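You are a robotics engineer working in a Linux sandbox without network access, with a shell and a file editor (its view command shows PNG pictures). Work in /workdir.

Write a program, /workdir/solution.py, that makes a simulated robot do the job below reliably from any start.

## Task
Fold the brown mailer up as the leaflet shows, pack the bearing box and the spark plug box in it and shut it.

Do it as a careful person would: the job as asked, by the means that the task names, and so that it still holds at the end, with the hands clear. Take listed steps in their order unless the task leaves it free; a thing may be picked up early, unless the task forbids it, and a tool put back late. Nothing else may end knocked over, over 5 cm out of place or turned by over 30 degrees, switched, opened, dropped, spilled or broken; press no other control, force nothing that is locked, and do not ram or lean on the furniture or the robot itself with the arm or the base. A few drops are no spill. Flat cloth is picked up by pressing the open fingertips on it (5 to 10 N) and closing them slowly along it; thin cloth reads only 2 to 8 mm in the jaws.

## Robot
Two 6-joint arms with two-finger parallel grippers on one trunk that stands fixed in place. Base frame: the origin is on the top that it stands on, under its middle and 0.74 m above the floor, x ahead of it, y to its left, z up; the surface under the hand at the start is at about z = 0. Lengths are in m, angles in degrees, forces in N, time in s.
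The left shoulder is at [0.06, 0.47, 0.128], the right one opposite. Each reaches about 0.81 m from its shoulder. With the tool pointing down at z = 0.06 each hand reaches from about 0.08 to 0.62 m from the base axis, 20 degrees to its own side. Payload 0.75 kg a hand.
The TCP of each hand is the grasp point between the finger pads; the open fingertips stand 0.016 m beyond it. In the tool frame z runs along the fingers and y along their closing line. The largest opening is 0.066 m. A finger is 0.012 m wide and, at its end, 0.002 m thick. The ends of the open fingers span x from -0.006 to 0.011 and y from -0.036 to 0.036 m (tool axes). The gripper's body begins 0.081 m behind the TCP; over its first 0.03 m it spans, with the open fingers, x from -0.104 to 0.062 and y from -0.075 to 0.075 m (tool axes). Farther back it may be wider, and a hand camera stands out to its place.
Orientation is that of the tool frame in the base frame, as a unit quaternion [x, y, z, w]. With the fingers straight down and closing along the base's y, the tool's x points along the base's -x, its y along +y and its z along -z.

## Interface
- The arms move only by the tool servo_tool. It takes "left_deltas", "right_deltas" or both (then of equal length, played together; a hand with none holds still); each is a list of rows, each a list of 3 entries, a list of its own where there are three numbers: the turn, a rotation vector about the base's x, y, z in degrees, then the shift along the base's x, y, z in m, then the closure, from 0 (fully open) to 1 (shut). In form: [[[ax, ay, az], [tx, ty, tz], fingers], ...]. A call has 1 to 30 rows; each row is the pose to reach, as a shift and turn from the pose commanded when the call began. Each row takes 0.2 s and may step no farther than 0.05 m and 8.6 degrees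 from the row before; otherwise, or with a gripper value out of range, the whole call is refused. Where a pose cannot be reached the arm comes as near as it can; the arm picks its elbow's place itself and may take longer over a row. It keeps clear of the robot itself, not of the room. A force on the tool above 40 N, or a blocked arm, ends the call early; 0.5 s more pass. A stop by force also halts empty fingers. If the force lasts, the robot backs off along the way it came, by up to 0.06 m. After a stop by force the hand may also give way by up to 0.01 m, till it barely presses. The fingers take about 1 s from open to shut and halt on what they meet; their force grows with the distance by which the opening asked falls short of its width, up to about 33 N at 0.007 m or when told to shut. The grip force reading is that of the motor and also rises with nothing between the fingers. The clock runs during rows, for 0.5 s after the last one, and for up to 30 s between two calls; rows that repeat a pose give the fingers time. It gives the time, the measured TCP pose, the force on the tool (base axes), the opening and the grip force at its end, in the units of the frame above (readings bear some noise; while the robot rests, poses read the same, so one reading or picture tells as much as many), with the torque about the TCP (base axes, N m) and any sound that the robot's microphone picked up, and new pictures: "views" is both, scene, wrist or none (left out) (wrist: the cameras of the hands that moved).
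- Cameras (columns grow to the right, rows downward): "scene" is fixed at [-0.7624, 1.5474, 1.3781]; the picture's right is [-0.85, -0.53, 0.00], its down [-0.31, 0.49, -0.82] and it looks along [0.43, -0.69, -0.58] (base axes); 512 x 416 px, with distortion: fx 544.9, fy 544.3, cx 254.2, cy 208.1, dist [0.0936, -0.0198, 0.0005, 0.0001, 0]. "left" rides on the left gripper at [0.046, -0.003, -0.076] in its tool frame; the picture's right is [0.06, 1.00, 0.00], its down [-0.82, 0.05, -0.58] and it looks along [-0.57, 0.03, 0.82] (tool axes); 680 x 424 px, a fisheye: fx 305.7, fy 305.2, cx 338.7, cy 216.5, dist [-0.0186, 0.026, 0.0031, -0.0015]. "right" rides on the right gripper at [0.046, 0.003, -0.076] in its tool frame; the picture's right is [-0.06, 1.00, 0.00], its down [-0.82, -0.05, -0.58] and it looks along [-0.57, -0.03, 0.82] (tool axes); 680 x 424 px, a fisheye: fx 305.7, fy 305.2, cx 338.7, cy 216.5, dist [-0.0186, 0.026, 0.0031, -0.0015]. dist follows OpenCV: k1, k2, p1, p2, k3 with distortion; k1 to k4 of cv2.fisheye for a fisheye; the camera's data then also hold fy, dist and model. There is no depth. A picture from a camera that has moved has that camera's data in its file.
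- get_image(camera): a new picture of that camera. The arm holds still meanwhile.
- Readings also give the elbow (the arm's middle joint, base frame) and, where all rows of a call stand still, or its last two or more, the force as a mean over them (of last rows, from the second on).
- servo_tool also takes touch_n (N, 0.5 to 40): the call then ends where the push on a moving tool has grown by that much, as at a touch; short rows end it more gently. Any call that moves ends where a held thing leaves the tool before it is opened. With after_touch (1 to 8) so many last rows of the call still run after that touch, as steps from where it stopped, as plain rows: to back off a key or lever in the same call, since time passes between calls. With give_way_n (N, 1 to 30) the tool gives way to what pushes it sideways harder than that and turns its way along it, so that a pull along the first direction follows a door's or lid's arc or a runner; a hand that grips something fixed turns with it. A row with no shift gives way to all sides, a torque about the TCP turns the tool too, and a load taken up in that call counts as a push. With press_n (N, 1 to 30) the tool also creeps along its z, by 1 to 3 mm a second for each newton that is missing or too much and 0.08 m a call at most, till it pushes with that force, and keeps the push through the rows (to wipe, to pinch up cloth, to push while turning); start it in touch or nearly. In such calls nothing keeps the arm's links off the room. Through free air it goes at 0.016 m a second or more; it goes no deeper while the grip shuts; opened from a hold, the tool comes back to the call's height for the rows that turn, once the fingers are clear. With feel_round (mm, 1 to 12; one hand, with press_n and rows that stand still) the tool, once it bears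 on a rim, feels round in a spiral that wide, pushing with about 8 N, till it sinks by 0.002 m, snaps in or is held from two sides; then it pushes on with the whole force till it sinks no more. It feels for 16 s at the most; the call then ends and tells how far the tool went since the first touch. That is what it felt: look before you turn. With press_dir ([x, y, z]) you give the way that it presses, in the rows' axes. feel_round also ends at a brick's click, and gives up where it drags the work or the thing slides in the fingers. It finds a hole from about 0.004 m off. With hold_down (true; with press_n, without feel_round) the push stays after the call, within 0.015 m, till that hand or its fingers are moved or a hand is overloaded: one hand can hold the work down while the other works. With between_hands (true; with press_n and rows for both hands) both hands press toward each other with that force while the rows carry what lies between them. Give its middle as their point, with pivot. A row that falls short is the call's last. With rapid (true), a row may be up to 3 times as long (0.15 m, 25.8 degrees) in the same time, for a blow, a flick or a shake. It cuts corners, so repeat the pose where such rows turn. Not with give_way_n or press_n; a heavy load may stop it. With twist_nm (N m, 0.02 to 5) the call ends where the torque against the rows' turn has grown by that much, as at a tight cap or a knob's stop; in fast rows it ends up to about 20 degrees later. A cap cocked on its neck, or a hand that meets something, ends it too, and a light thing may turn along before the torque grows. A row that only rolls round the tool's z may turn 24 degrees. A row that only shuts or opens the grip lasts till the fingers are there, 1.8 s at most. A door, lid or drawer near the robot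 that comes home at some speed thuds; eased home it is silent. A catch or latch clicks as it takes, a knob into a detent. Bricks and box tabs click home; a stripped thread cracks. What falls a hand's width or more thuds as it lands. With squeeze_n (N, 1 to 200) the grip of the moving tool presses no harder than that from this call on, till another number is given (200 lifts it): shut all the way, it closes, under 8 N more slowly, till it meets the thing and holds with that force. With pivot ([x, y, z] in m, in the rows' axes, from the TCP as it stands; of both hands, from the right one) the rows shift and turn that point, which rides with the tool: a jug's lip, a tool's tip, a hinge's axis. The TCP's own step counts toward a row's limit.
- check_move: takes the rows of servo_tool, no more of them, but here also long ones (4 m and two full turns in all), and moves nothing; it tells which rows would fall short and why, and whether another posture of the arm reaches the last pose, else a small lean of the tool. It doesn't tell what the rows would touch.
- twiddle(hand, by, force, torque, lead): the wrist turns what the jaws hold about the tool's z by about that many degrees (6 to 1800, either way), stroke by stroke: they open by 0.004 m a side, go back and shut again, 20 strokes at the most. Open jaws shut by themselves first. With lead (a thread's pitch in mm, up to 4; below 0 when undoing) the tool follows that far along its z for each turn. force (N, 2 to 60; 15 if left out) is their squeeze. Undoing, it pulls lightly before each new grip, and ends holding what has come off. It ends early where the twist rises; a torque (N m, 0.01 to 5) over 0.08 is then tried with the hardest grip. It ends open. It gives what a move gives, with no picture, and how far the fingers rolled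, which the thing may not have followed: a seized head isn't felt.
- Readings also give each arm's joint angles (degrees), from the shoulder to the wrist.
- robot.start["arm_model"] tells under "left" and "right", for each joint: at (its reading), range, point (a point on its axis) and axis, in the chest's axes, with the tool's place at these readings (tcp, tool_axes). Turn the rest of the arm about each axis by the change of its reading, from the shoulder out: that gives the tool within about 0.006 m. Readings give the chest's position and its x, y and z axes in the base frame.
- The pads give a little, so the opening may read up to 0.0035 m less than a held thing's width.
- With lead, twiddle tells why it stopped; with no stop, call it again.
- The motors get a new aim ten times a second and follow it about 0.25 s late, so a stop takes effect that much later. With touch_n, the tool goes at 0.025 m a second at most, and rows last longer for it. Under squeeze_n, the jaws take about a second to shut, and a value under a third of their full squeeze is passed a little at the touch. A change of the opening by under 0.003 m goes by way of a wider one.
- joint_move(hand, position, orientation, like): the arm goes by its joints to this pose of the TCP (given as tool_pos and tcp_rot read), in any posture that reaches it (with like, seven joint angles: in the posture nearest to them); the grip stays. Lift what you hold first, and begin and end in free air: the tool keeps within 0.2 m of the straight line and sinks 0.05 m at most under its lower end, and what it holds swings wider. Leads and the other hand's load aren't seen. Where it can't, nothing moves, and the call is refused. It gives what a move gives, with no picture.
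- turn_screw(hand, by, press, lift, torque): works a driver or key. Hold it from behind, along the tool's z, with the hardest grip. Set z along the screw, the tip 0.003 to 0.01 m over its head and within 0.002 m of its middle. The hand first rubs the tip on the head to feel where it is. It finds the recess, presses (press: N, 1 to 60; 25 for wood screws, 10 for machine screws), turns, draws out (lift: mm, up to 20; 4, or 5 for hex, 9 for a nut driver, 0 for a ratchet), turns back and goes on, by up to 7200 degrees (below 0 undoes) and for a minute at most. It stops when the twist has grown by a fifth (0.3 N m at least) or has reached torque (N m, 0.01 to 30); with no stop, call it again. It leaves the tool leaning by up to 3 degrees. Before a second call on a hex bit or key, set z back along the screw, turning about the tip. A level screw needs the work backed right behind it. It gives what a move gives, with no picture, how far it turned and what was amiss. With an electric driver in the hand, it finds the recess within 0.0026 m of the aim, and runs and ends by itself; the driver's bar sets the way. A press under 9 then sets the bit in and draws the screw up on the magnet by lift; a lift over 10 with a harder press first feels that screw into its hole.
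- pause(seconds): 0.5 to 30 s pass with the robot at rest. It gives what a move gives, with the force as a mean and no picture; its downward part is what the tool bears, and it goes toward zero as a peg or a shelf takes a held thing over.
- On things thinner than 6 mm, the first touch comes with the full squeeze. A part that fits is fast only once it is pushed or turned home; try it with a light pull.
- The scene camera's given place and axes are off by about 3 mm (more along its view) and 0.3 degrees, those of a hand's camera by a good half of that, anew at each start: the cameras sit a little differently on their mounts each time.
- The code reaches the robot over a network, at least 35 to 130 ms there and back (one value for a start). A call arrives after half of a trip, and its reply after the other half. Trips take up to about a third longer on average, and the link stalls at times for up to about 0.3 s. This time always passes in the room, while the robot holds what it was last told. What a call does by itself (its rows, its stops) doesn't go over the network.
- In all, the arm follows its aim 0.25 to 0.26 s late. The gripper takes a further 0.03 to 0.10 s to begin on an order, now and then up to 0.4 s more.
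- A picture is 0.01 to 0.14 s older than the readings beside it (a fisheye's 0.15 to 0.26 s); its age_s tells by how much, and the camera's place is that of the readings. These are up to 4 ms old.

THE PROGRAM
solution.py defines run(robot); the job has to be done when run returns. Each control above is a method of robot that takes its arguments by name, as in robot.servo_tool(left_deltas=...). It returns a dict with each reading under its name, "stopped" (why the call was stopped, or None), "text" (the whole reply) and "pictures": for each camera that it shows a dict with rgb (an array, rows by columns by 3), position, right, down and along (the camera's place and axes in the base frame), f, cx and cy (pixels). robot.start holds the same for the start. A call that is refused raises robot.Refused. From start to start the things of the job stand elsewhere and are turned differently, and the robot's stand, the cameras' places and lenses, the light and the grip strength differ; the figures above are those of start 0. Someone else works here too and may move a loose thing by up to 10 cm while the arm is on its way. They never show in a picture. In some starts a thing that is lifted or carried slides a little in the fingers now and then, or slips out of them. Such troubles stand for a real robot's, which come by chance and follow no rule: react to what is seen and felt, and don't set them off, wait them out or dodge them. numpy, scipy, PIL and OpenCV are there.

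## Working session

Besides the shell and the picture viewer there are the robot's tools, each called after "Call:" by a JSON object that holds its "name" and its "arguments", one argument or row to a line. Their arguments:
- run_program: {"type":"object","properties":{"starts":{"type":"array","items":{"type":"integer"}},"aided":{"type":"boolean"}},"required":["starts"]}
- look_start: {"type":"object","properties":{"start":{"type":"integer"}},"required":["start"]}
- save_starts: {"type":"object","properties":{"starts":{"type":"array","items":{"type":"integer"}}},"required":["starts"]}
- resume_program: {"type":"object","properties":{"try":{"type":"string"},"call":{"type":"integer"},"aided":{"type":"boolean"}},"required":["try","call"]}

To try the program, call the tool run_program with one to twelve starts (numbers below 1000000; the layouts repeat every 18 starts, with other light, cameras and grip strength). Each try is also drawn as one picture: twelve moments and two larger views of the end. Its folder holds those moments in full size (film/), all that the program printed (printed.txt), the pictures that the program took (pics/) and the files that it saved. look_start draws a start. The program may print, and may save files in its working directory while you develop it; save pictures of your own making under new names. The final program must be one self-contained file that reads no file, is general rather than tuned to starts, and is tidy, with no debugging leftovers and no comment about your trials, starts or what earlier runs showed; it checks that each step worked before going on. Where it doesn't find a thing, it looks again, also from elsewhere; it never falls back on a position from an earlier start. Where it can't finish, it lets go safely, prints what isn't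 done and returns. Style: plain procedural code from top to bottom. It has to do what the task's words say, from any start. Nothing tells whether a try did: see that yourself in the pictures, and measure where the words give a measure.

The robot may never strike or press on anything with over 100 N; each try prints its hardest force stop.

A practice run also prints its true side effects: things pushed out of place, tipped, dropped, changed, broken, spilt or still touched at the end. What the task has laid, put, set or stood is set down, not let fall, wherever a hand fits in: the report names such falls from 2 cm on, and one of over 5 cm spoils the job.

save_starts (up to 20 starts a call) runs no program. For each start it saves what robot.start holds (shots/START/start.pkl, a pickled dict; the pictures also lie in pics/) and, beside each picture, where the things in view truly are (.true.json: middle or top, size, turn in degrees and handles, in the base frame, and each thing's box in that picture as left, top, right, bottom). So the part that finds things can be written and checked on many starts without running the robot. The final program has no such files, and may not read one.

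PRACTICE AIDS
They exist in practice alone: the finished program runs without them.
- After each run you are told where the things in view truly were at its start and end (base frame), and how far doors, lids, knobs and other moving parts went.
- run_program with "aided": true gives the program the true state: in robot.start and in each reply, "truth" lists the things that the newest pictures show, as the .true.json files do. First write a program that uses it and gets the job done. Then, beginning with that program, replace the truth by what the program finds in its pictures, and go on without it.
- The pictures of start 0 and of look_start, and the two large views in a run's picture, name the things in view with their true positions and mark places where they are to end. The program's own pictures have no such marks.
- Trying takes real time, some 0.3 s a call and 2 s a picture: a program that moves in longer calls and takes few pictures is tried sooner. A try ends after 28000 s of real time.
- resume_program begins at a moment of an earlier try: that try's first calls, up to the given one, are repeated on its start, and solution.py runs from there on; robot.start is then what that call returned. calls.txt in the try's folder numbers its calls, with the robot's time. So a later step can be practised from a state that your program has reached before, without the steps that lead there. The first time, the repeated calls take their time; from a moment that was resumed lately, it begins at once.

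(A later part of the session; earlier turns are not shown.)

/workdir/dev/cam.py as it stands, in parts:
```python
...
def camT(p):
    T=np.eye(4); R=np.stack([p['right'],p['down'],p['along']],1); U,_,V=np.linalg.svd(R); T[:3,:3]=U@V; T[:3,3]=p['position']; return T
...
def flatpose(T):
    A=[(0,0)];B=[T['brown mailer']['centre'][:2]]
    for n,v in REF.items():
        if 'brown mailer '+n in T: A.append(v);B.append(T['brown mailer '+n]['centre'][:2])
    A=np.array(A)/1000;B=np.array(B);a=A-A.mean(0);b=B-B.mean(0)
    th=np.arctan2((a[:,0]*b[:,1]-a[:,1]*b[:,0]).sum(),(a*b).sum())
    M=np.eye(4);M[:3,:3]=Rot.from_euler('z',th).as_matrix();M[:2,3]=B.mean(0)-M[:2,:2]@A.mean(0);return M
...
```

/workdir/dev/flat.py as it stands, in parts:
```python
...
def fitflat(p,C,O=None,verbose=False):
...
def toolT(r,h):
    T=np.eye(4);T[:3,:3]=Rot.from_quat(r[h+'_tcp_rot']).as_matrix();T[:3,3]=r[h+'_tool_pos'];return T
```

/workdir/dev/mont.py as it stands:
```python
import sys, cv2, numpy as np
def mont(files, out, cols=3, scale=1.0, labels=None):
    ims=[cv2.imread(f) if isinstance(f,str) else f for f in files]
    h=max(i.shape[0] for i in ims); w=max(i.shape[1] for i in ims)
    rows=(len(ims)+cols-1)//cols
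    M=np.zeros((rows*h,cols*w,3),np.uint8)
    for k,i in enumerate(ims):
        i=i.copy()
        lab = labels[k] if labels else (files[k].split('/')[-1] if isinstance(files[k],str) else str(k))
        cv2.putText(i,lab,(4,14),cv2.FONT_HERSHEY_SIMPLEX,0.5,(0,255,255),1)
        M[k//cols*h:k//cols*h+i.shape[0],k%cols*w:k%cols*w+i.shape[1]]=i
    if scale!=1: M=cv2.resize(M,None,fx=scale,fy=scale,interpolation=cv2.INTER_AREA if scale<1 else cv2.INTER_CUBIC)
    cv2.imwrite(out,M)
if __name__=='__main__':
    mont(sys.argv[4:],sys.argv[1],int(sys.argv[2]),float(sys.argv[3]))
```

```bash
cd /workdir; mkdir -p src; cat > src/10_motion.py <<'E'
import numpy as np
import cv2
from scipy.ndimage import map_coordinates
from scipy.spatial.transform import Rotation

HANDS = ("left", "right")
JOINTS = [0, 1, 3, 4, 5, 6]                    # the third listed joint is rigid
FRICTION = np.radians([0.2, 0.75, 0.45, 0.25, 0.25, 0.25])   # half width of each joint's dead band
OPEN_WIDTH = 0.066
TIP = 0.016                                    # fingertips beyond the TCP
X, Y, Z = np.eye(3)

S = {}                                         # what is known of the robot and the mailer


class Failed(Exception):
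    """A step of the job could not be done."""


# ---------------------------------------------------------------- geometry

def unit(v):
    v = np.asarray(v, float)
    return v / np.linalg.norm(v)


def turn(vector):
    return cv2.Rodrigues(np.asarray(vector, float))[0]


def turn_vector(R):
    return Rotation.from_matrix(R).as_rotvec()


def frame(R=np.eye(3), p=(0, 0, 0)):
    T = np.eye(4)
    T[:3, :3], T[:3, 3] = R, p
    return T


def inverse(T):
    return frame(T[:3, :3].T, -T[:3, :3].T @ T[:3, 3])


def apply(T, points):
    return np.asarray(points, float) @ T[:3, :3].T + T[:3, 3]


def hinge(axis, point, angle):
    R = turn(np.asarray(axis) * angle)
    return frame(R, point - R @ point)


def nudge(six):
    return frame(turn(six[:3]), six[3:])


def blend(A, B, t):
    """The pose part of the way from A to B, with the fingertips on a straight line."""
    R = turn(turn_vector(B[:3, :3] @ A[:3, :3].T) * t) @ A[:3, :3]
    tip = (1 - t) * apply(A, Z * TIP) + t * apply(B, Z * TIP)
    return frame(R, tip - R @ Z * TIP)


# ---------------------------------------------------------------- the arms

def forward(arm, q):
    """The tool's pose at joint angles q, and the joints' points and axes."""
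    T, points, axes = np.eye(4), [], []
    for axis, point, angle in zip(arm["axes"], arm["points"], q - arm["at"]):
        points.append(apply(T, point))
        axes.append(T[:3, :3] @ axis)
        T = T @ hinge(axis, point, angle)
    return T @ arm["tool"], np.array(points), np.array(axes)


def jacobian(T, points, axes):
    return np.vstack([np.cross(axes, T[:3, 3] - points).T, axes.T])


def solve_joints(arm, goal, q):
    """Joint angles near q for the pose goal, and by how much (m) they miss it."""
    weight = np.array([1, 1, 1, 0.2, 0.2, 0.2])
    for _ in range(40):
        T, points, axes = forward(arm, q)
        error = np.r_[goal[:3, 3] - T[:3, 3], turn_vector(goal[:3, :3] @ T[:3, :3].T)] * weight
        if np.linalg.norm(error) < 2e-5:
            break
        J = jacobian(T, points, axes) * weight[:, None]
        step = np.linalg.solve(J.T @ J + 1e-5 * np.eye(6), J.T @ error)
        q = np.clip(q + step * min(1, 0.3 / np.abs(step).max()), *arm["limits"])
    return q, np.linalg.norm(error)


def read_pose(reply, hand):
    return frame(Rotation.from_quat(reply[hand + "_tcp_rot"]).as_matrix(), reply[hand + "_tool_pos"])


def note_reading(reply):
    S["reply"] = reply
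    for hand in HANDS:
        arm = S[hand]
        q = np.radians(reply[hand + "_joint angles"])[JOINTS]
        arm["q"] = solve_joints(arm, read_pose(reply, hand), q)[0]
        arm["opening"] = reply[hand + "_opening"]


def set_up_arms(robot):
    S["robot"] = robot
    chest = np.array(robot.start["chest position"])
    for hand in HANDS:
        model = robot.start["arm_model"][hand]
        tool = Rotation.from_matrix(np.array(model["tool_axes"]).T).as_matrix()
        limits = np.radians(model["range"])[JOINTS]
        S[hand] = dict(at=np.radians(model["at"])[JOINTS], points=np.array(model["point"])[JOINTS] + chest,
                       axes=np.array([unit(model["axis"][j]) for j in JOINTS]),
                       tool=frame(tool, model["tcp"] + chest), limits=(limits[:, 0] + 0.02, limits[:, 1] - 0.02),
                       offset=np.zeros(6), closure=0.0, friction=FRICTION.copy())
    note_reading(robot.start)
    for hand in HANDS:
        arm = S[hand]
        arm["aim"], arm["free"] = arm["q"].copy(), arm["q"].copy()
        arm["goal"] = where(hand)


def where(hand):
    """The tool's true pose: the read joint angles with their calibrated offsets."""
    arm = S[hand]
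    return forward(arm, arm["q"] + arm["offset"])[0]


def closure_for(opening):
    return float(np.clip(1 - opening / OPEN_WIDTH, 0, 1))


def plan_rows(hand, poses):
    """Joint aims that bring the tool to these poses in spite of the joints' dead bands."""
    arm = S[hand]
    q, aim, aims = arm["free"].copy(), arm["aim"].copy(), []
    for pose in poses:
        wanted, miss = solve_joints(arm, pose, q + arm["offset"])
        if miss > 0.004:
            raise Failed(f"the {hand} hand cannot reach {pose[:3, 3].round(3)}")
        wanted = wanted - arm["offset"]
        moving = np.abs(wanted - q) > 0.0008
        aim = np.where(moving, wanted + np.sign(wanted - q) * arm["friction"], aim)
        q = np.where(moving, wanted, q)
        aims.append((aim, q))
    return aims


def play(paths, closures=None, free=(), rest=1, **options):
    """Play one pose a row for each hand in paths. Hands in free touch nothing firm at the end."""
    count = max(len(poses) for poses in paths.values())
    plans, grips = {}, {}
    for hand, poses in paths.items():
        aims = plan_rows(hand, poses)
        plans[hand] = aims + aims[-1:] * (count + rest - len(aims))
        grip = list(np.atleast_1d((closures or {}).get(hand, S[hand]["closure"])))
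        grips[hand] = grip + grip[-1:] * (count + rest - len(grip))
    for first in range(0, count + rest, 30):
        rows = {}
        for hand in paths:
            arm = S[hand]
            begin = forward(arm, arm["aim"])[0]
            rows[hand + "_deltas"] = []
            for (aim, q), grip in list(zip(plans[hand], grips[hand]))[first:first + 30]:
                T = forward(arm, aim)[0]
                rows[hand + "_deltas"].append([np.degrees(turn_vector(T[:3, :3] @ begin[:3, :3].T)).tolist(),
                                               (T[:3, 3] - begin[:3, 3]).tolist(), float(grip)])
                arm["aim"], arm["free"], arm["closure"] = aim, q, float(grip)
        reply = S["robot"].servo_tool(**rows, **{"views": "none", **options})
        note_reading(reply)
        short = [key for key in reply if "out of reach" in key]
        if reply["stopped"] or short:
            for hand in paths:
                arm = S[hand]
                arm["aim"], arm["free"], arm["goal"] = arm["q"].copy(), arm["q"].copy(), where(hand)
            raise Failed(reply["stopped"] or short[0] + ": " + str(reply[short[0]]))
    for hand in paths:
        arm = S[hand]
        arm["goal"] = paths[hand][-1]
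        if hand in free:
            arm["aim"], arm["free"] = arm["aim"] + arm["q"] - arm["free"], arm["q"].copy()
    return reply


def fill(start, poses, step):
    """Poses from start through these, spaced by about step (m) or a matching turn."""
    path = []
    for pose in poses:
        shift = np.linalg.norm(apply(pose, Z * TIP) - apply(start, Z * TIP))
        angle = np.degrees(np.linalg.norm(turn_vector(pose[:3, :3] @ start[:3, :3].T)))
        count = int(max(shift / step, angle / min(6.0, 2 + 300 * step)) + 0.999) or 1
        path += [blend(start, pose, (k + 1) / count) for k in range(count)]
        start = pose
    return path


def move(hand, *poses, step=0.025, opening=None, free=True, **options):
    closures = None if opening is None else {hand: closure_for(opening)}
    return play({hand: fill(S[hand]["goal"], poses, step)}, closures, (hand,) if free else (), **options)


def miss(hand):
    """Where the fingertips are, from where they should be."""
    return apply(where(hand), Z * TIP) - apply(S[hand]["goal"], Z * TIP)


def settle(hand, within=0.0012):
    for _ in range(3):
        if np.linalg.norm(miss(hand)) < within:
            break
        play({hand: [S[hand]["goal"]]}, free=(hand,))


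def tool_pose(point, along, camera_side, grasp=(0, 0, TIP)):
    """The tool pointing along, its camera toward camera_side, and its point grasp at point."""
    z = unit(along)
    x = unit(camera_side - z * np.dot(camera_side, z))
    R = np.column_stack([x, np.cross(z, x), z])
    return frame(R, point - R @ grasp)
E
cat > dev/devlib.py <<'E'

# ---------------------------------------------------------------- DEV
import pickle, os, sys, time
np.set_printoptions(suppress=True, linewidth=200, precision=1)
def log(*a):
    with open('log.txt','a') as f: print(*a,file=f)
def truth(reply=None):
    return {t['name'].replace('brown mailer ',''):t for t in (reply or S['reply']).get('truth',[])}
def short(n): return ''.join(w[0] for w in n.split()) if ' ' in n else n
def true_base(T=None):
    T=T or truth(); m=T['brown mailer']; return frame(turn(Z*np.radians(m['yaw'])),np.array(m['centre'])*[1,1,0])
def report(tag=''):
    T=truth(); m=T.get('brown mailer',{})
    log(f"{tag} n={S['robot']._calls} t={S['reply']['time']}",m.get('centre'),m.get('yaw'),m.get('tilt'),' '.join(f"{short(n)}={t['now']:.0f}" for n,t in sorted(T.items()) if 'now' in t and abs(t['now'])>1.5),'|',*[f"{h[0]}:{miss(h)*1000}" for h in HANDS],S['reply'].get('sound',''))
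class Counter:
    def __init__(s,r,n): s._r=r; s._calls=n; s.start=r.start; s.Refused=r.Refused
    def __getattr__(s,k):
        f=getattr(s._r,k)
        def g(**kw):
            out=f(**kw); s._calls+=1
            if 'truth' in out: S['truth']=out['truth']
            return out
        return g
def checkpoint(name):
    d={k:v for k,v in S.items() if k not in('robot','reply')}; d['calls']=S['robot']._calls
    pickle.dump(d,open(f'ck_{name}.pkl','wb')); log('checkpoint',name,'call',d['calls'],os.getcwd())
def restore(robot,run,name):
    d=pickle.load(open(f'/workdir/runs/{run}/ck_{name}.pkl','rb')); S.update(d); S['robot']=Counter(robot,d['calls']); S['reply']=robot.start
    if 'left_tool_pos' in robot.start: note_reading(robot.start)
E
cat > dev/exp.py <<'E'
sys.path.insert(0,'/workdir/dev')
import flat
from scipy.optimize import least_squares
def calib(M):
    for hand,s in zip(HANDS,(1,-1)):
        arm=S[hand]; data=[]
        for p,al,cs in (([0.24,s*0.06,0.14],[-0.2,0,-1],-X),([0.2,s*0.1,0.12],[0,-s*0.3,-1],[-0.3,s,0]),([0.2,s*0.02,0.06],[0,-s*0.5,-1],[-1,s,0])):
            r=move(hand,tool_pose(np.array(p),al,np.array(cs,float)),views='wrist'); pic=r['pictures'][hand]
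            C0=flat.camT(pic); TC=inverse(read_pose(r,hand))@C0
            C,n,e=flat.fitflat(pic,inverse(M)@C0); data.append((arm['q'].copy(),M@C@inverse(TC))); log(hand,n,e)
        def res(x):
            o=[]
            for q,T in data:
                F=forward(arm,q+x)[0]; o+=list((F[:3,3]-T[:3,3])*1000)+list(turn_vector(F[:3,:3]@T[:3,:3].T)*200)
            return np.r_[o,x*10]
        so=least_squares(res,np.zeros(6)); arm['offset']=so.x; log(np.degrees(so.x),so.fun)
        arm['goal']=where(hand); park(hand)
def park(hand):
    s=1 if hand=='left' else -1
    up=S[hand]['goal'].copy(); up[2,3]=max(up[2,3],0.14)
    move(hand,up,tool_pose(np.array([0.22,s*0.24,0.15]),[0,-s*0.2,-1],np.array([-1.,s,0])))
def run(robot):
    set_up_arms(Counter(robot,0))
    sn=int(os.getcwd().split('start')[-1]); M=flat.flatpose(flat.truth(sn%18)); S['M']=M
    park('left'); park('right'); calib(M)
    S['robot'].get_image(camera='scene')
    rng=np.random.default_rng(0)
    for k in range(12):
        move('right',tool_pose(np.array([0.22,-0.1,0.08])+rng.uniform(-1,1,3)*(0.03 if k<6 else 0.008),[0,0.4,-1],np.array([-1.,-1,0])),step=0.01); a=miss('right')*1000; settle('right'); log(a,miss('right')*1000)
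    park('right'); checkpoint('cal')
E
cat > dev/b.sh <<'E'
#!/bin/bash
cd /workdir; cat src/*.py dev/devlib.py ${1:-dev/exp.py} > solution.py; python3 -m py_compile solution.py
E
chmod +x dev/b.sh; dev/b.sh
```

```text
(no output)
```

Call:
{"name": "run_program", "arguments": {
  "starts": [7],
  "aided": true
}}

```text
start 7: the program ran to its end; ended at 70 s after 43 calls; force stops 0; side effects: none; picture: runs/006_start7/film.png
truly, at the start (base frame, m): brown mailer middle [0.175, 0.055, 0.002], turned 107.0 degrees; bearing box middle [0.296, 0.347, 0.009], turned -43.0 degrees; brown mailer inside top [0.171, 0.053, 0.003], turned 107.0 degrees; spark plug box middle [0.167, -0.367, 0.011], turned 121.0 degrees; brown mailer left front ear middle [0.291, -0.03, 0.002], turned to -0.0 degrees (shut 90.0, open 0.0); brown mailer left wall top middle [0.222, -0.098, 0.002], turned to 0.0 degrees (shut 90.0, open 0.0); brown mailer left inner wall middle [0.232, -0.131, 0.002], turned to 0.0 degrees (shut 90.0, open 0.0); brown mailer left outer wall middle [0.211, -0.065, 0.002], turned to -0.0 degrees (shut 90.0, open 0.0); brown mailer right front ear middle [0.224, 0.19, 0.002], turned to -0.0 degrees (shut 90.0, open 0.0); brown mailer front wall middle [0.259, 0.08, 0.002], turned to 0.0 degrees (shut 90.0, open 0.0); brown mailer left back ear middle [0.126, -0.081, 0.002], turned to 0.0 degrees (shut 90.0, open 0.0); brown mailer right wall top middle [0.128, 0.207, 0.002], turned to 0.0 degrees (shut 90.0, open 0.0); brown mailer right outer wall middle [0.138, 0.174, 0.002], turned to -0.0 degrees (shut 90.0, open 0.0); brown mailer right inner wall middle [0.118, 0.24, 0.002], turned to 0.0 degrees (shut 90.0, open 0.0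); brown mailer back wall middle [0.09, 0.029, 0.002], turned to -0.0 degrees (shut 90.0, open 0.0); brown mailer left lid wing middle [0.038, -0.097, 0.002], turned to 0.0 degrees (shut 90.0, open 0.0)
truly, at the end (base frame, m): brown mailer middle [0.175, 0.055, 0.002], turned 107.0 degrees; bearing box middle [0.296, 0.347, 0.009], turned -43.0 degrees; brown mailer inside top [0.171, 0.053, 0.003], turned 107.0 degrees; spark plug box middle [0.167, -0.367, 0.011], turned 121.0 degrees; brown mailer right front ear middle [0.224, 0.19, 0.002], turned to -0.0 degrees (shut 90.0, open 0.0); brown mailer left inner wall middle [0.232, -0.131, 0.002], turned to 0.0 degrees (shut 90.0, open 0.0); brown mailer right wall top middle [0.128, 0.207, 0.002], turned to 0.0 degrees (shut 90.0, open 0.0); brown mailer right inner wall middle [0.118, 0.24, 0.002], turned to 0.0 degrees (shut 90.0, open 0.0); brown mailer right outer wall middle [0.138, 0.174, 0.002], turned to -0.0 degrees (shut 90.0, open 0.0); brown mailer left wall top middle [0.222, -0.098, 0.002], turned to 0.0 degrees (shut 90.0, open 0.0); brown mailer left outer wall middle [0.211, -0.065, 0.002], turned to -0.0 degrees (shut 90.0, open 0.0); brown mailer front wall middle [0.259, 0.08, 0.002], turned to 0.0 degrees (shut 90.0, open 0.0); brown mailer left back ear middle [0.126, -0.081, 0.002], turned to 0.0 degrees (shut 90.0, open 0.0); brown mailer right back ear middle [0.058, 0.139, 0.002], turned to 0.0 degrees (shut 90.0, open 0.0); brown mailer left front ear middle [0.291, -0.03, 0.002], turned to -0.0 degrees (shut 90.0, open 0.0); brown mailer left lid wing middle [0.038, -0.097, 0.002], turned to 0.0 degrees (shut 90.0, open 0.0)
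truly, parts that move: brown mailer left front ear turns from 90 (shut) to 0 (open) degrees: -0 at the start, -0 to -0 on the way, -0 at the end; brown mailer left wall top turns from 90 (shut) to 0 (open) degrees: 0 at the start, 0 to 0 on the way, 0 at the end; brown mailer left inner wall turns from 90 (shut) to 0 (open) degrees: 0 at the start, 0 to 0 on the way, 0 at the end; brown mailer left outer wall turns from 90 (shut) to 0 (open) degrees: -0 at the start, -0 to -0 on the way, -0 at the end; brown mailer right front ear turns from 90 (shut) to 0 (open) degrees: -0 at the start, -0 to -0 on the way, -0 at the end; brown mailer front wall turns from 90 (shut) to 0 (open) degrees: 0 at the start, 0 to 0 on the way, 0 at the end; brown mailer left back ear turns from 90 (shut) to 0 (open) degrees: 0 at the start, 0 to 0 on the way, 0 at the end; brown mailer right wall top turns from 90 (shut) to 0 (open) degrees: 0 at the start, 0 to 0 on the way, 0 at the end
```

```bash
cd /workdir; cat runs/$(ls runs | tail -1)/log.txt
```

```text
left 141 0.20762635215919545
left 139 0.2191876614155035
left 128 0.25593116999266385
[-0.1 -0.8  1.5  1.8 -2.8 -3.9] [ 0.  -3.6  1.3  0.4 -1.6 -0.   0.7  1.6 -1.1  0.6  0.9 -1.1  0.5  1.2  0.3 -0.   1.5  0.1 -0.  -0.1  0.3  0.3 -0.5 -0.7]
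right 126 0.1828358842515172
right 213 0.15326028071855724
right 141 0.20595131889555773
[ 1.9  1.6 -1.4 -5.7  0.5 -1.8] [-1.7 -1.3 -1.7  1.6 -1.1  0.1  1.8 -0.5  1.3 -0.7  0.5  0.5 -0.3  0.9  0.2 -0.4  0.7 -0.4  0.3  0.3 -0.2 -1.   0.1 -0.3]
[-4.2 -2.9 -2.1] [ 0.1  0.1 -0.9]
[ 0.2 -0.3 -3.9] [ 0.2 -0.7  0.9]
[0.4 0.2 2. ] [-0.1  0.8 -0.6]
[-0.4 -1.2  1.2] [-0.7  0.8  0.4]
[ 1.4  0.6 -1.3] [0.4 0.  0.5]
[-0.1 -2.4 -0.9] [-0.4  0.1  0.7]
[ 0.   1.2 -1.2] [0.4 0.2 0.1]
[-0.7 -0.8 -0.6] [-1.   0.2 -0.2]
[-0.7 -0.1 -1. ] [0.8 0.4 0.1]
[-1.2 -0.5  1.6] [ 0.3  0.5 -0.4]
[-3.   0.4 -2.2] [ 1.  -1.8 -0.3]
[0.4 0.5 0.3] [0.4 0.5 0.3]
checkpoint cal call 43 /workdir/runs/006_start7
```

```bash
cd /workdir; cat >> dev/devlib.py <<'E'
def mm(*p): return np.array(p,float)/1000
def lean(deg,toward):
    a=np.radians(deg); return unit(toward)*np.sin(a)-Z*np.cos(a)
def P(p,along,cam,grasp=(0,0,TIP)): return S['M']@tool_pose(mm(*p),along,np.array(cam,float),grasp)
def snap(*c):
    for n in c or ('scene',): S['robot'].get_image(camera=n)
def park(hand):
    s=1 if hand=='left' else -1
    up=S[hand]['goal'].copy(); up[2,3]=max(up[2,3],0.14)
    move(hand,up,tool_pose(np.array([0.22,s*0.24,0.15]),[0,-s*0.2,-1],np.array([-1.,s,0])))
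def wait(t): note_reading(S['robot'].pause(seconds=t))
E
cat > dev/exp.py <<'E'
def run(robot):
    restore(robot,'006_start7','cal'); snap()
    al=lean(30,-X)
    move('left',P((50,25,40),al,Y),opening=0); move('left',P((50,25,10),al,Y),step=0.008); settle('left')
    for z in (4,2,0,-3):
        move('left',P((50,25,z),al,Y),step=0.003,free=False); report(f'hold {z}'); log(S['reply']['left_contact_force'])
    a=lean(35,Y)
    move('right',P((-45,-132,40),a,X),opening=0); move('right',P((-45,-130,8),a,X),step=0.008); settle('right'); snap('right')
    for p in ((-130,2),(-128,0),(-124,0),(-121,0),(-118,0),(-116,3),(-114,7),(-111,12),(-105,20)):
        move('right',P((-45,*p),a,X),step=0.002,free=False); report(f'scoop {p}')
    snap('right','scene'); checkpoint('a')
E
dev/b.sh; cat > dev/l.sh <<'E'
#!/bin/bash
cd /workdir; d=runs/$(ls runs | tail -1); echo $d; tail -${1:-60} $d/log.txt | cut -c1-260
E
chmod +x dev/l.sh
```

```text
(no output)
```

Call:
{"name": "resume_program", "arguments": {
  "try": "runs/006_start7",
  "call": 43,
  "aided": true
}}

```text
start 7: the program crashed; ended at 82 s after 10 calls; force stops 0; side effects: mailer is still touched; picture: runs/007_start7/film.png
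truly, at the start (base frame, m): brown mailer middle [0.175, 0.055, 0.002], turned 107.0 degrees; bearing box middle [0.296, 0.347, 0.009], turned -43.0 degrees; brown mailer inside top [0.171, 0.053, 0.003], turned 107.0 degrees; spark plug box middle [0.167, -0.367, 0.011], turned 121.0 degrees; brown mailer left front ear middle [0.291, -0.03, 0.002], turned to -0.0 degrees (shut 90.0, open 0.0); brown mailer left wall top middle [0.222, -0.098, 0.002], turned to 0.0 degrees (shut 90.0, open 0.0); brown mailer left inner wall middle [0.232, -0.131, 0.002], turned to 0.0 degrees (shut 90.0, open 0.0); brown mailer left outer wall middle [0.211, -0.065, 0.002], turned to -0.0 degrees (shut 90.0, open 0.0); brown mailer right front ear middle [0.224, 0.19, 0.002], turned to -0.0 degrees (shut 90.0, open 0.0); brown mailer front wall middle [0.259, 0.08, 0.002], turned to 0.0 degrees (shut 90.0, open 0.0); brown mailer left back ear middle [0.126, -0.081, 0.002], turned to 0.0 degrees (shut 90.0, open 0.0); brown mailer right wall top middle [0.128, 0.207, 0.002], turned to 0.0 degrees (shut 90.0, open 0.0); brown mailer right outer wall middle [0.138, 0.174, 0.002], turned to -0.0 degrees (shut 90.0, open 0.0); brown mailer right inner wall middle [0.118, 0.24, 0.002], turned to 0.0 degrees (shut 90.0, open 0.0); brown mailer back wall middle [0.09, 0.029, 0.002], turned to -0.0 degrees (shut 90.0, open 0.0); brown mailer left lid wing middle [0.038, -0.097, 0.002], turned to 0.0 degrees (shut 90.0, open 0.0)
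truly, at the end (base frame, m): brown mailer middle [0.175, 0.052, 0.002], turned 107.0 degrees; bearing box middle [0.296, 0.347, 0.009], turned -43.0 degrees; brown mailer inside top [0.171, 0.051, 0.003], turned 107.0 degrees; spark plug box middle [0.167, -0.367, 0.011], turned 121.0 degrees; brown mailer right outer wall middle [0.138, 0.172, 0.002], turned to 0.0 degrees (shut 90.0, open 0.0); brown mailer back wall middle [0.091, 0.027, 0.002], turned to 0.0 degrees (shut 90.0, open 0.0); brown mailer right back ear middle [0.058, 0.137, 0.002], turned to 0.0 degrees (shut 90.0, open 0.0); brown mailer right wall top middle [0.128, 0.205, 0.002], turned to -0.0 degrees (shut 90.0, open 0.0); brown mailer front wall middle [0.259, 0.078, 0.002], turned to 0.0 degrees (shut 90.0, open 0.0); brown mailer right front ear middle [0.224, 0.188, 0.002], turned to 0.0 degrees (shut 90.0, open 0.0); brown mailer right inner wall middle [0.118, 0.238, 0.002], turned to -0.0 degrees (shut 90.0, open 0.0); brown mailer right lid wing middle [-0.023, 0.102, 0.002], turned to 0.0 degrees (shut 90.0, open 0.0); brown mailer lid middle [0.008, 0.001, 0.002], turned to -0.0 degrees (shut 90.0, open 0.0); brown mailer left back ear middle [0.126, -0.083, 0.002], turned to 0.0 degrees (shut 90.0, open 0.0); brown mailer left outer wall middle [0.211, -0.067, 0.002], turned to 0.0 degrees (shut 90.0, open 0.0); brown mailer left inner wall middle [0.232, -0.133, 0.002], turned to -0.0 degrees (shut 90.0, open 0.0)
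truly, parts that move: brown mailer left front ear turns from 90 (shut) to 0 (open) degrees: -0 at the start, -0 to -0 on the way, -0 at the end; brown mailer left wall top turns from 90 (shut) to 0 (open) degrees: 0 at the start, 0 to 0 on the way, 0 at the end; brown mailer left inner wall turns from 90 (shut) to 0 (open) degrees: 0 at the start, 0 to 0 on the way, -0 at the end; brown mailer left outer wall turns from 90 (shut) to 0 (open) degrees: -0 at the start, -0 to -0 on the way, 0 at the end; brown mailer right front ear turns from 90 (shut) to 0 (open) degrees: -0 at the start, -0 to -0 on the way, 0 at the end; brown mailer front wall turns from 90 (shut) to 0 (open) degrees: 0 at the start, 0 to 0 on the way, 0 at the end; brown mailer left back ear turns from 90 (shut) to 0 (open) degrees: 0 at the start, 0 to 0 on the way, 0 at the end; brown mailer right wall top turns from 90 (shut) to 0 (open) degrees: 0 at the start, 0 to 0 on the way, -0 at the end
Traceback (most recent call last):
  File "solution.py", line 270, in run
    move('right',P((-45,-132,40),a,X),opening=0); move('right',P((-45,-130,8),a,X),step=0.008); settle('right'); snap('right')
    ~~~~^^^^^^^^^^^^^^^^^^^^^^^^^^^^^^^^^^^^^^^^
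  File "solution.py", line 202, in move
    return play({hand: fill(S[hand]["goal"], poses, step)}, closures, (hand,) if free else (), **options)
  File "solution.py", line 157, in play
    aims = plan_rows(hand, poses)
  File "solution.py", line 143, in plan_rows
    raise Failed(f"the {hand} hand cannot reach {pose[:3, 3].round(3)}")
<run_path>.Failed: the right hand cannot reach [ 0.3 -0.   0.1]
```

```bash
cd /workdir; dev/l.sh; ls runs/$(ls runs | tail -1)/pics | grep png
```

```text
runs/007_start7
hold 4 n=50 t=78.9 [0.175, 0.055, 0.002] 107.0 0  | l:[-1.1  0.2  1.6] r:[-0.2  1.6  2.4] 
[0.1, -3.2, 5.6]
hold 2 n=51 t=79.8 [0.175, 0.055, 0.002] 107.0 0  | l:[-1.5 -0.1  0.5] r:[-0.2  1.5  2.4] 
[0.2, -2.6, 6.7]
hold 0 n=52 t=80.8 [0.175, 0.054, 0.002] 107.0 0  | l:[-1.4 -0.8  2.3] r:[-0.3  1.4  2.4] 
[0.5, -0.3, 7.6]
hold -3 n=53 t=81.8 [0.175, 0.052, 0.002] 107.0 0  | l:[-1.5 -2.4  5.2] r:[-0.3  1.4  2.4] 
[-1.2, 3.6, 12.8]
057_scene.png
```

```bash
cd /workdir; cat > dev/exp.py <<'E'
def run(robot):
    restore(robot,'006_start7','cal'); snap()
    al=lean(25,-X)
    move('left',P((70,25,40),al,Y),opening=0); move('left',P((70,25,10),al,Y),step=0.008); settle('left')
    move('left',P((70,25,-1),al,Y),step=0.003,free=False); report(f'hold')
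    a=lean(38,X*.8+Y*.6)
    move('right',P((-60,-132,40),a,-X),opening=0); move('right',P((-60,-130,8),a,-X),step=0.008); settle('right'); snap('right')
    for p in ((-130,2),(-128,0),(-124,0),(-121,0),(-118,0),(-116,3),(-114,7),(-111,12),(-105,20)):
        move('right',P((-60,*p),a,-X),step=0.002,free=False); report(f'scoop {p}')
    snap('right','scene'); checkpoint('a')
E
dev/b.sh
```

```text
(no output)
```

Call:
{"name": "resume_program", "arguments": {
  "try": "runs/006_start7",
  "call": 43,
  "aided": true
}}

```text
start 7: the program ran to its end; ended at 98 s after 23 calls; force stops 0; side effects: mailer is still touched; picture: runs/008_start7/film.png
truly, at the start (base frame, m): brown mailer middle [0.175, 0.055, 0.002], turned 107.0 degrees; bearing box middle [0.296, 0.347, 0.009], turned -43.0 degrees; brown mailer inside top [0.171, 0.053, 0.003], turned 107.0 degrees; spark plug box middle [0.167, -0.367, 0.011], turned 121.0 degrees; brown mailer left front ear middle [0.291, -0.03, 0.002], turned to -0.0 degrees (shut 90.0, open 0.0); brown mailer left wall top middle [0.222, -0.098, 0.002], turned to 0.0 degrees (shut 90.0, open 0.0); brown mailer left inner wall middle [0.232, -0.131, 0.002], turned to 0.0 degrees (shut 90.0, open 0.0); brown mailer left outer wall middle [0.211, -0.065, 0.002], turned to -0.0 degrees (shut 90.0, open 0.0); brown mailer right front ear middle [0.224, 0.19, 0.002], turned to -0.0 degrees (shut 90.0, open 0.0); brown mailer front wall middle [0.259, 0.08, 0.002], turned to 0.0 degrees (shut 90.0, open 0.0); brown mailer left back ear middle [0.126, -0.081, 0.002], turned to 0.0 degrees (shut 90.0, open 0.0); brown mailer right wall top middle [0.128, 0.207, 0.002], turned to 0.0 degrees (shut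 90.0, open 0.0); brown mailer right outer wall middle [0.138, 0.174, 0.002], turned to -0.0 degrees (shut 90.0, open 0.0); brown mailer right inner wall middle [0.118, 0.24, 0.002], turned to 0.0 degrees (shut 90.0, open 0.0); brown mailer back wall middle [0.09, 0.029, 0.002], turned to -0.0 degrees (shut 90.0, open 0.0); brown mailer left lid wing middle [0.038, -0.097, 0.002], turned to 0.0 degrees (shut 90.0, open 0.0)
truly, at the end (base frame, m): brown mailer middle [0.172, 0.051, 0.002], turned 105.0 degrees; bearing box middle [0.296, 0.347, 0.009], turned -43.0 degrees; brown mailer inside top [0.168, 0.05, 0.003], turned 105.0 degrees; spark plug box middle [0.167, -0.367, 0.011], turned 121.0 degrees; brown mailer right outer wall middle [0.14, 0.172, 0.002], turned to 0.0 degrees (shut 90.0, open 0.0); brown mailer left front ear middle [0.285, -0.038, 0.002], turned to -0.0 degrees (shut 90.0, open 0.0); brown mailer front wall middle [0.257, 0.074, 0.002], turned to -0.0 degrees (shut 90.0, open 0.0); brown mailer right back ear middle [0.059, 0.14, 0.002], turned to 0.0 degrees (shut 90.0, open 0.0); brown mailer right wall top middle [0.131, 0.206, 0.002], turned to -0.0 degrees (shut 90.0, open 0.0); brown mailer back wall middle [0.087, 0.029, 0.002], turned to 0.0 degrees (shut 90.0, open 0.0); brown mailer right front ear middle [0.227, 0.185, 0.002], turned to 0.0 degrees (shut 90.0, open 0.0); brown mailer right inner wall middle [0.123, 0.239, 0.002], turned to -0.0 degrees (shut 90.0, open 0.0); brown mailer left outer wall middle [0.204, -0.07, 0.002], turned to -0.0 degrees (shut 90.0, open 0.0); brown mailer right lid wing middle [-0.024, 0.109, 0.002], turned to 0.0 degrees (shut 90.0, open 0.0); brown mailer left wall top middle [0.213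, -0.103, 0.002], turned to -0.0 degrees (shut 90.0, open 0.0); brown mailer lid middle [0.003, 0.007, 0.002], turned to 0.0 degrees (shut 90.0, open 0.0)
truly, parts that move: brown mailer left front ear turns from 90 (shut) to 0 (open) degrees: -0 at the start, -0 to -0 on the way, -0 at the end; brown mailer left wall top turns from 90 (shut) to 0 (open) degrees: 0 at the start, 0 to 0 on the way, -0 at the end; brown mailer left inner wall turns from 90 (shut) to 0 (open) degrees: 0 at the start, 0 to 0 on the way, -0 at the end; brown mailer left outer wall turns from 90 (shut) to 0 (open) degrees: -0 at the start, -0 to -0 on the way, -0 at the end; brown mailer right front ear turns from 90 (shut) to 0 (open) degrees: -0 at the start, -0 to -0 on the way, 0 at the end; brown mailer front wall turns from 90 (shut) to 0 (open) degrees: 0 at the start, 0 to 0 on the way, -0 at the end; brown mailer left back ear turns from 90 (shut) to 0 (open) degrees: 0 at the start, 0 to 0 on the way, 0 at the end; brown mailer right wall top turns from 90 (shut) to 0 (open) degrees: 0 at the start, 0 to 0 on the way, -0 at the end
```

```bash
cd /workdir; dev/l.sh; cat > dev/p.sh <<'E'
#!/bin/bash
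# last N pictures of the last run
cd /workdir; d=runs/$(ls runs | tail -1); python3 dev/mont.py view/a.png ${2:-2} ${3:-1} $(ls $d/pics/*${4}.png | tail -${1:-4})
E
chmod +x dev/p.sh; dev/p.sh 3
```

```text
runs/008_start7
hold n=49 t=78.1 [0.175, 0.054, 0.002] 107.0 0  | l:[1.9 0.3 3.2] r:[-0.1  1.7  2.7] 
scoop (-130, 2) n=56 t=87.6 [0.175, 0.054, 0.002] 107.0 0  | l:[1.9 0.2 3.1] r:[-0.6  1.   4.2] 
scoop (-128, 0) n=57 t=88.8 [0.175, 0.054, 0.002] 107.0 0  | l:[1.9 0.2 3.1] r:[1.3 1.5 5.1] 
scoop (-124, 0) n=58 t=89.9 [0.175, 0.054, 0.002] 107.0 0  | l:[1.9 0.2 3.1] r:[1.7 0.8 0.8] 
scoop (-121, 0) n=59 t=91.1 [0.175, 0.054, 0.002] 107.0 0  | l:[1.9 0.2 3.1] r:[3.4 0.8 0.9] 
scoop (-118, 0) n=60 t=92.3 [0.175, 0.054, 0.002] 107.0 0  | l:[1.9 0.2 3.1] r:[3.8 0.5 1. ] 
scoop (-116, 3) n=61 t=93.4 [0.174, 0.053, 0.002] 106.0 0  | l:[ 1.7 -0.   3.1] r:[ 4.  -0.5 -2.1] 
scoop (-114, 7) n=62 t=94.8 [0.172, 0.051, 0.002] 105.0 0  | l:[ 0.9 -0.1  3.1] r:[ 2.2 -0.4 -4.3] 
scoop (-111, 12) n=63 t=96.2 [0.172, 0.051, 0.002] 105.0 0  | l:[ 0.9 -0.1  3.1] r:[ 0.8  1.  -4.2] 
scoop (-105, 20) n=64 t=98.0 [0.172, 0.051, 0.002] 105.0 0  | l:[ 0.9 -0.1  3.1] r:[-1.  -0.5 -4.3] 
checkpoint a call 66 /workdir/runs/008_start7
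```

View /workdir/view/a.png

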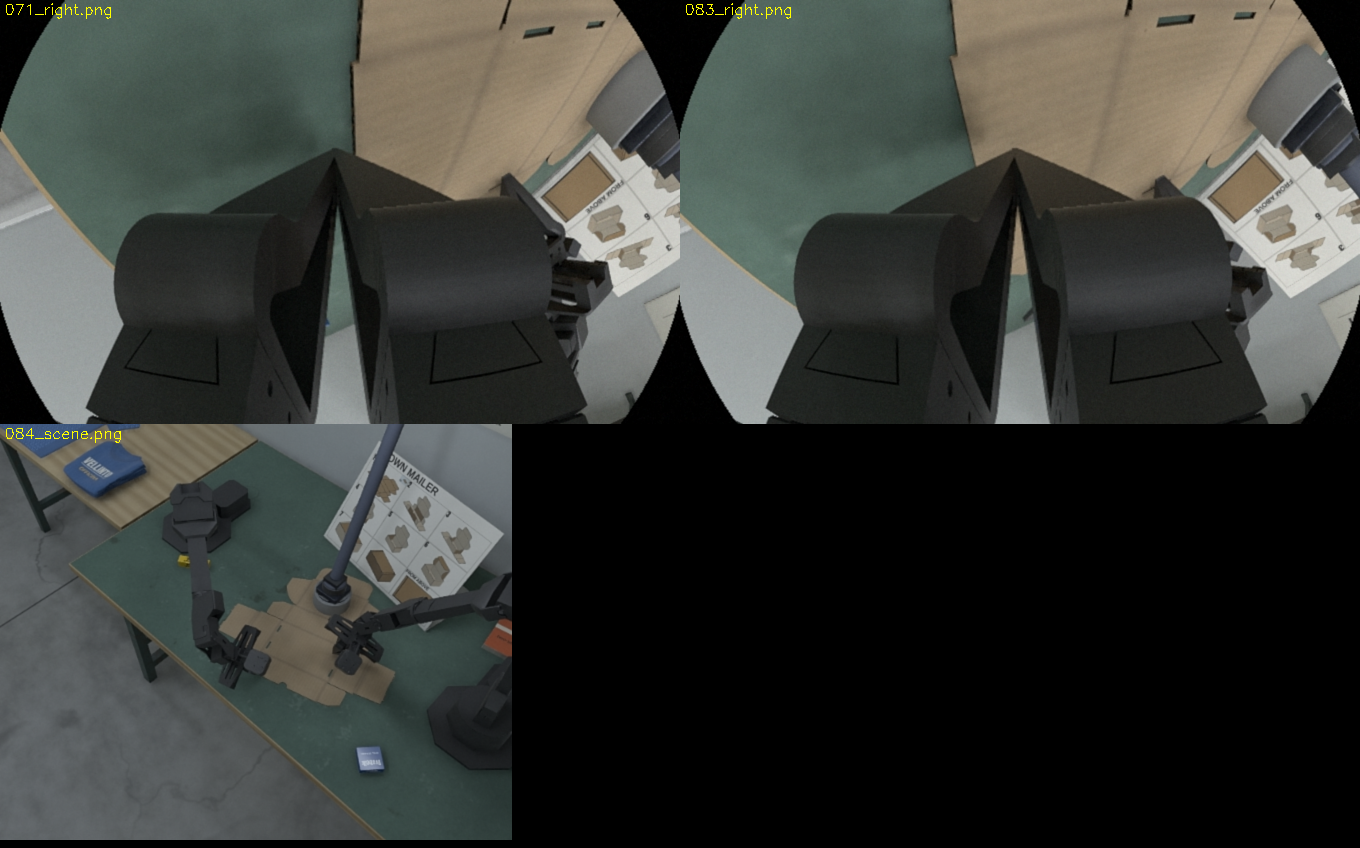

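```bash
cd /workdir; python3 - <<'E'
import cv2,sys,numpy as np
sys.path.insert(0,'dev')
from mont import mont
import glob
f=sorted(glob.glob('runs/004_start3/pics/*right.png'))
def g(p):
    im=cv2.imread(p).astype(np.float32); im=np.clip(255*(im/130)**0.7,0,255).astype(np.uint8)[130:424,330:680]
    im=cv2.resize(im,None,fx=2.5,fy=2.5,interpolation=cv2.INTER_CUBIC)
    for x in range(350,680,50): cv2.putText(im,str(x),(int((x-330)*2.5),725),0,0.4,(0,255,255)); cv2.line(im,(int((x-330)*2.5),725),(int((x-330)*2.5),735),(0,255,255))
    return im
mont([g(f[3]),g(f[-2])],'view/a.png',2); print(f[3],f[-2])
E
```

```text
runs/004_start3/pics/005_right.png runs/004_start3/pics/022_right.png
```

View /workdir/view/a.png

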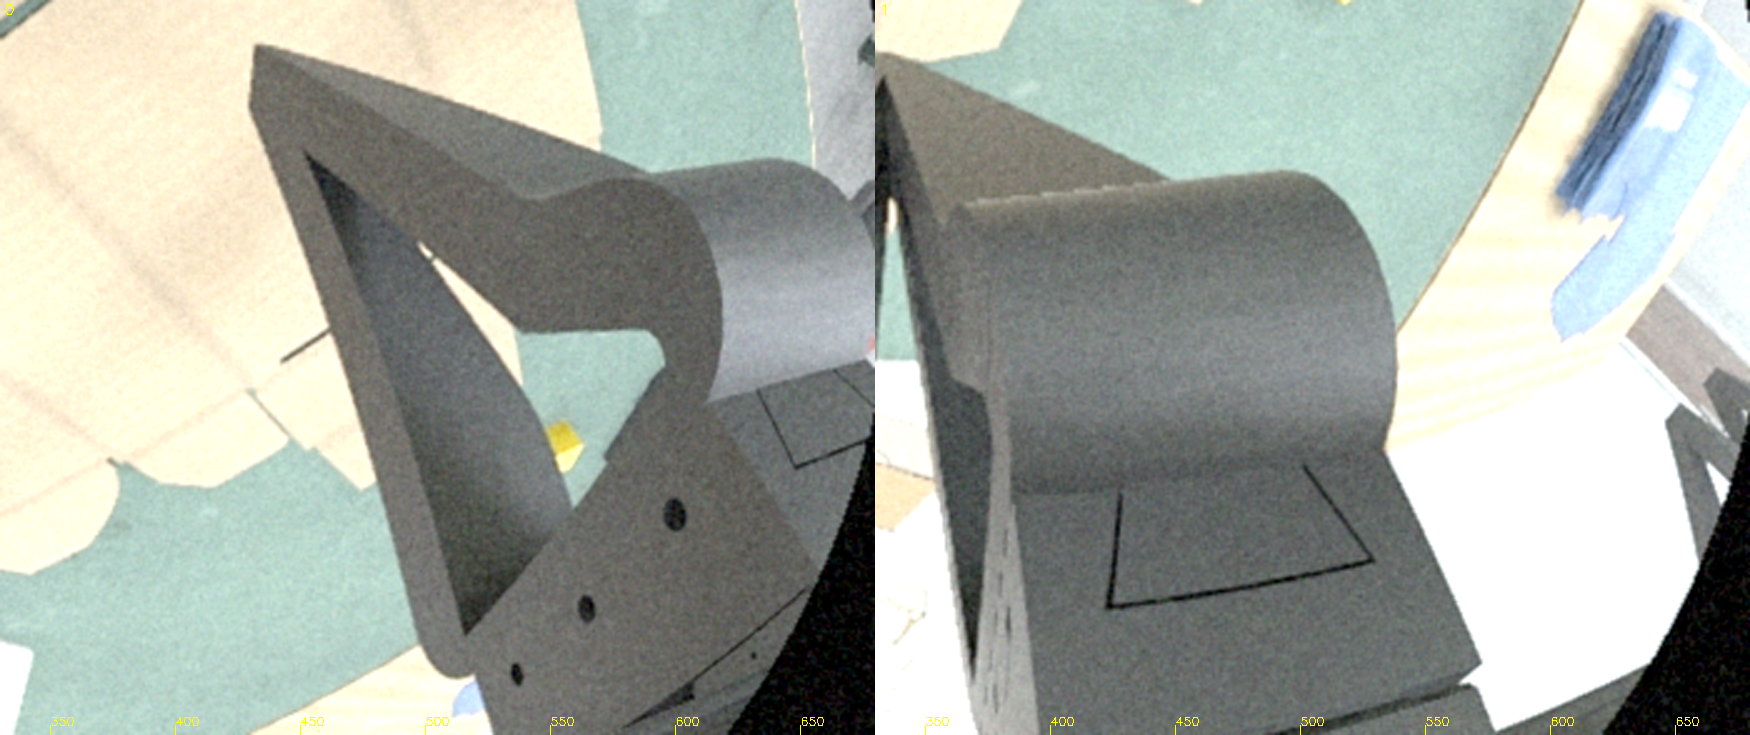

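```bash
cd /workdir/dev; cat >> cam.py <<'E'
def unproj(p,q):
    q=np.atleast_2d(np.array(q,float)); K=np.array([[p['f'],0,p['cx']],[0,p['fy'],p['cy']],[0,0,1]])
    x=(q[:,0]-p['cx'])/p['f'];y=(q[:,1]-p['cy'])/p['fy'];rd=np.hypot(x,y);t=rd.copy();d=p['dist']
    for _ in range(20): t2=t*t; t=rd/(1+t2*(d[0]+t2*(d[1]+t2*(d[2]+t2*d[3]))))
    return np.c_[x/rd*np.sin(t),y/rd*np.sin(t),np.cos(t)]
E
python3 - <<'E'
from flat import *
np.set_printoptions(suppress=True,precision=1)
L=pickle.load(open('../runs/004_start3/log.pkl','rb'))
r=L[5][2];p=r['pictures']['right'];TC=np.linalg.inv(toolT(r,'right'))@camT(p); o=TC[:3,3]; print(o*1000, r['right_opening'],L[16][2]['right_opening'])
ray=lambda q:unproj(p,q)[0]@TC[:3,:3].T
for n,a,b in [('A',(432.8,148),(333,150)),('B',(430,171.2),None),('bend',(542,210),(358,218.8)),('bumptop',(586,201),(364,213)),('bumplow',(613,291),(386,326)),('far',(506,399),(369,402)),('hole',(539,262),(363,281)),('holetip',(452,191),(336,165))]:
    d=ray(a); s=(0.033-o[1])/d[1]; out=[n,(o+s*d)*1000]
    if b:
        e=ray(b); o2=o+[0,0.033,0]; t=np.linalg.lstsq(np.c_[d,-e],o2-o,rcond=None)[0]; out+=[(o+t[0]*d)*1000,(o2+t[1]*e)*1000]
    print(*out)
# outer silhouette: planes through the camera
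def plane(a,b,sh):
    n=np.cross(ray(a),ray(b)); return n,n@(o+[0,sh,0])
n1,d1=plane((436,148.5),(585,199),0);n2,d2=plane((338,152),(447,202),0.033)
for z in (0.016,0,-0.02,-0.04): print(z,np.linalg.solve([n1[:2],n2[:2]],[d1-n1[2]*z,d2-n2[2]*z])*1000)
d=ray((534,310)); 
for z in(-0.04,-0.05,-0.06): print((o+d*(z-o[2])/d[2])*1000)
E
```

```text
[ 46.8   2.8 -76.7] 0.066 0.0
A [ 7.  33.  18.6] [ 8.6 31.8 14.9] [ 9.  31.8 15. ]
B [-2.4 33.  19.5]
bend [ 22.9  33.  -43.4] [ 19.5  37.2 -38.7] [ 19.6  37.2 -38.7]
bumptop [ 29.6  33.  -51.3] [ 27.   37.6 -47.5] [ 26.8  37.6 -47.6]
bumplow [ 23.9  33.  -61.6] [ 19.2  39.3 -58.4] [ 19.3  39.3 -58.2]
far [-12.2  33.  -59.1] [-22.2  38.1 -56.1] [-20.8  38.6 -52.3]
hole [ 15.5  33.  -47.3] [ 10.7  37.6 -42.8] [ 10.4  37.6 -43.1]
holetip [ 3. 33. -4.] [ 5.8 31.1 -8.6] [13.  33.2 -5.1]
0.016 [ 8.1 32.6]
0 [11.3 39.7]
-0.02 [15.1 48.6]
-0.04 [19.  57.5]
[ -9.1  46.7 -40. ]
[  6.1  34.7 -50. ]
[ 21.3  22.8 -60. ]
```

```bash
cd /workdir; cat >> dev/devlib.py <<'E'
def low_tip(along,cam,opening):
    T=tool_pose(np.zeros(3),along,np.array(cam,float)); s=-np.sign(T[2,1])
    return (0.0025,s*(opening/2+0.0005),TIP)
E
cat > dev/exp.py <<'E'
def run(robot):
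    restore(robot,'006_start7','cal'); snap()
    al=lean(0,-X)
    move('left',P((50,20,40),al,Y),opening=0.066); move('left',P((50,20,10),al,Y),step=0.008); settle('left')
    move('left',P((50,20,-6),al,Y),step=0.003,free=False); report(f'hold'); log(S['reply']['left_contact_force'])
    a=lean(50,X); g=low_tip(a,Y,0.03)
    move('right',P((-160,-85,40),a,Y,g),opening=0.03); move('right',P((-156,-85,8),a,Y,g),step=0.008); settle('right'); snap('right')
    log(S['reply']['right_joint angles'])
    for p in ((-154,2),(-152,-2),(-148,-2),(-144,-2),(-141,-2),(-138,-2),(-135,-2),(-132,0),(-129,4),(-126,8),(-120,12)):
        move('right',P((p[0],-85,p[1]),a,Y,g),step=0.002,free=False); report(f'scoop {p}'); log(S['reply']['right_contact_force'])
        if p[0] in(-141,-132): snap('right')
    snap('right','scene'); checkpoint('a')
E
dev/b.sh
```

```text
(no output)
```

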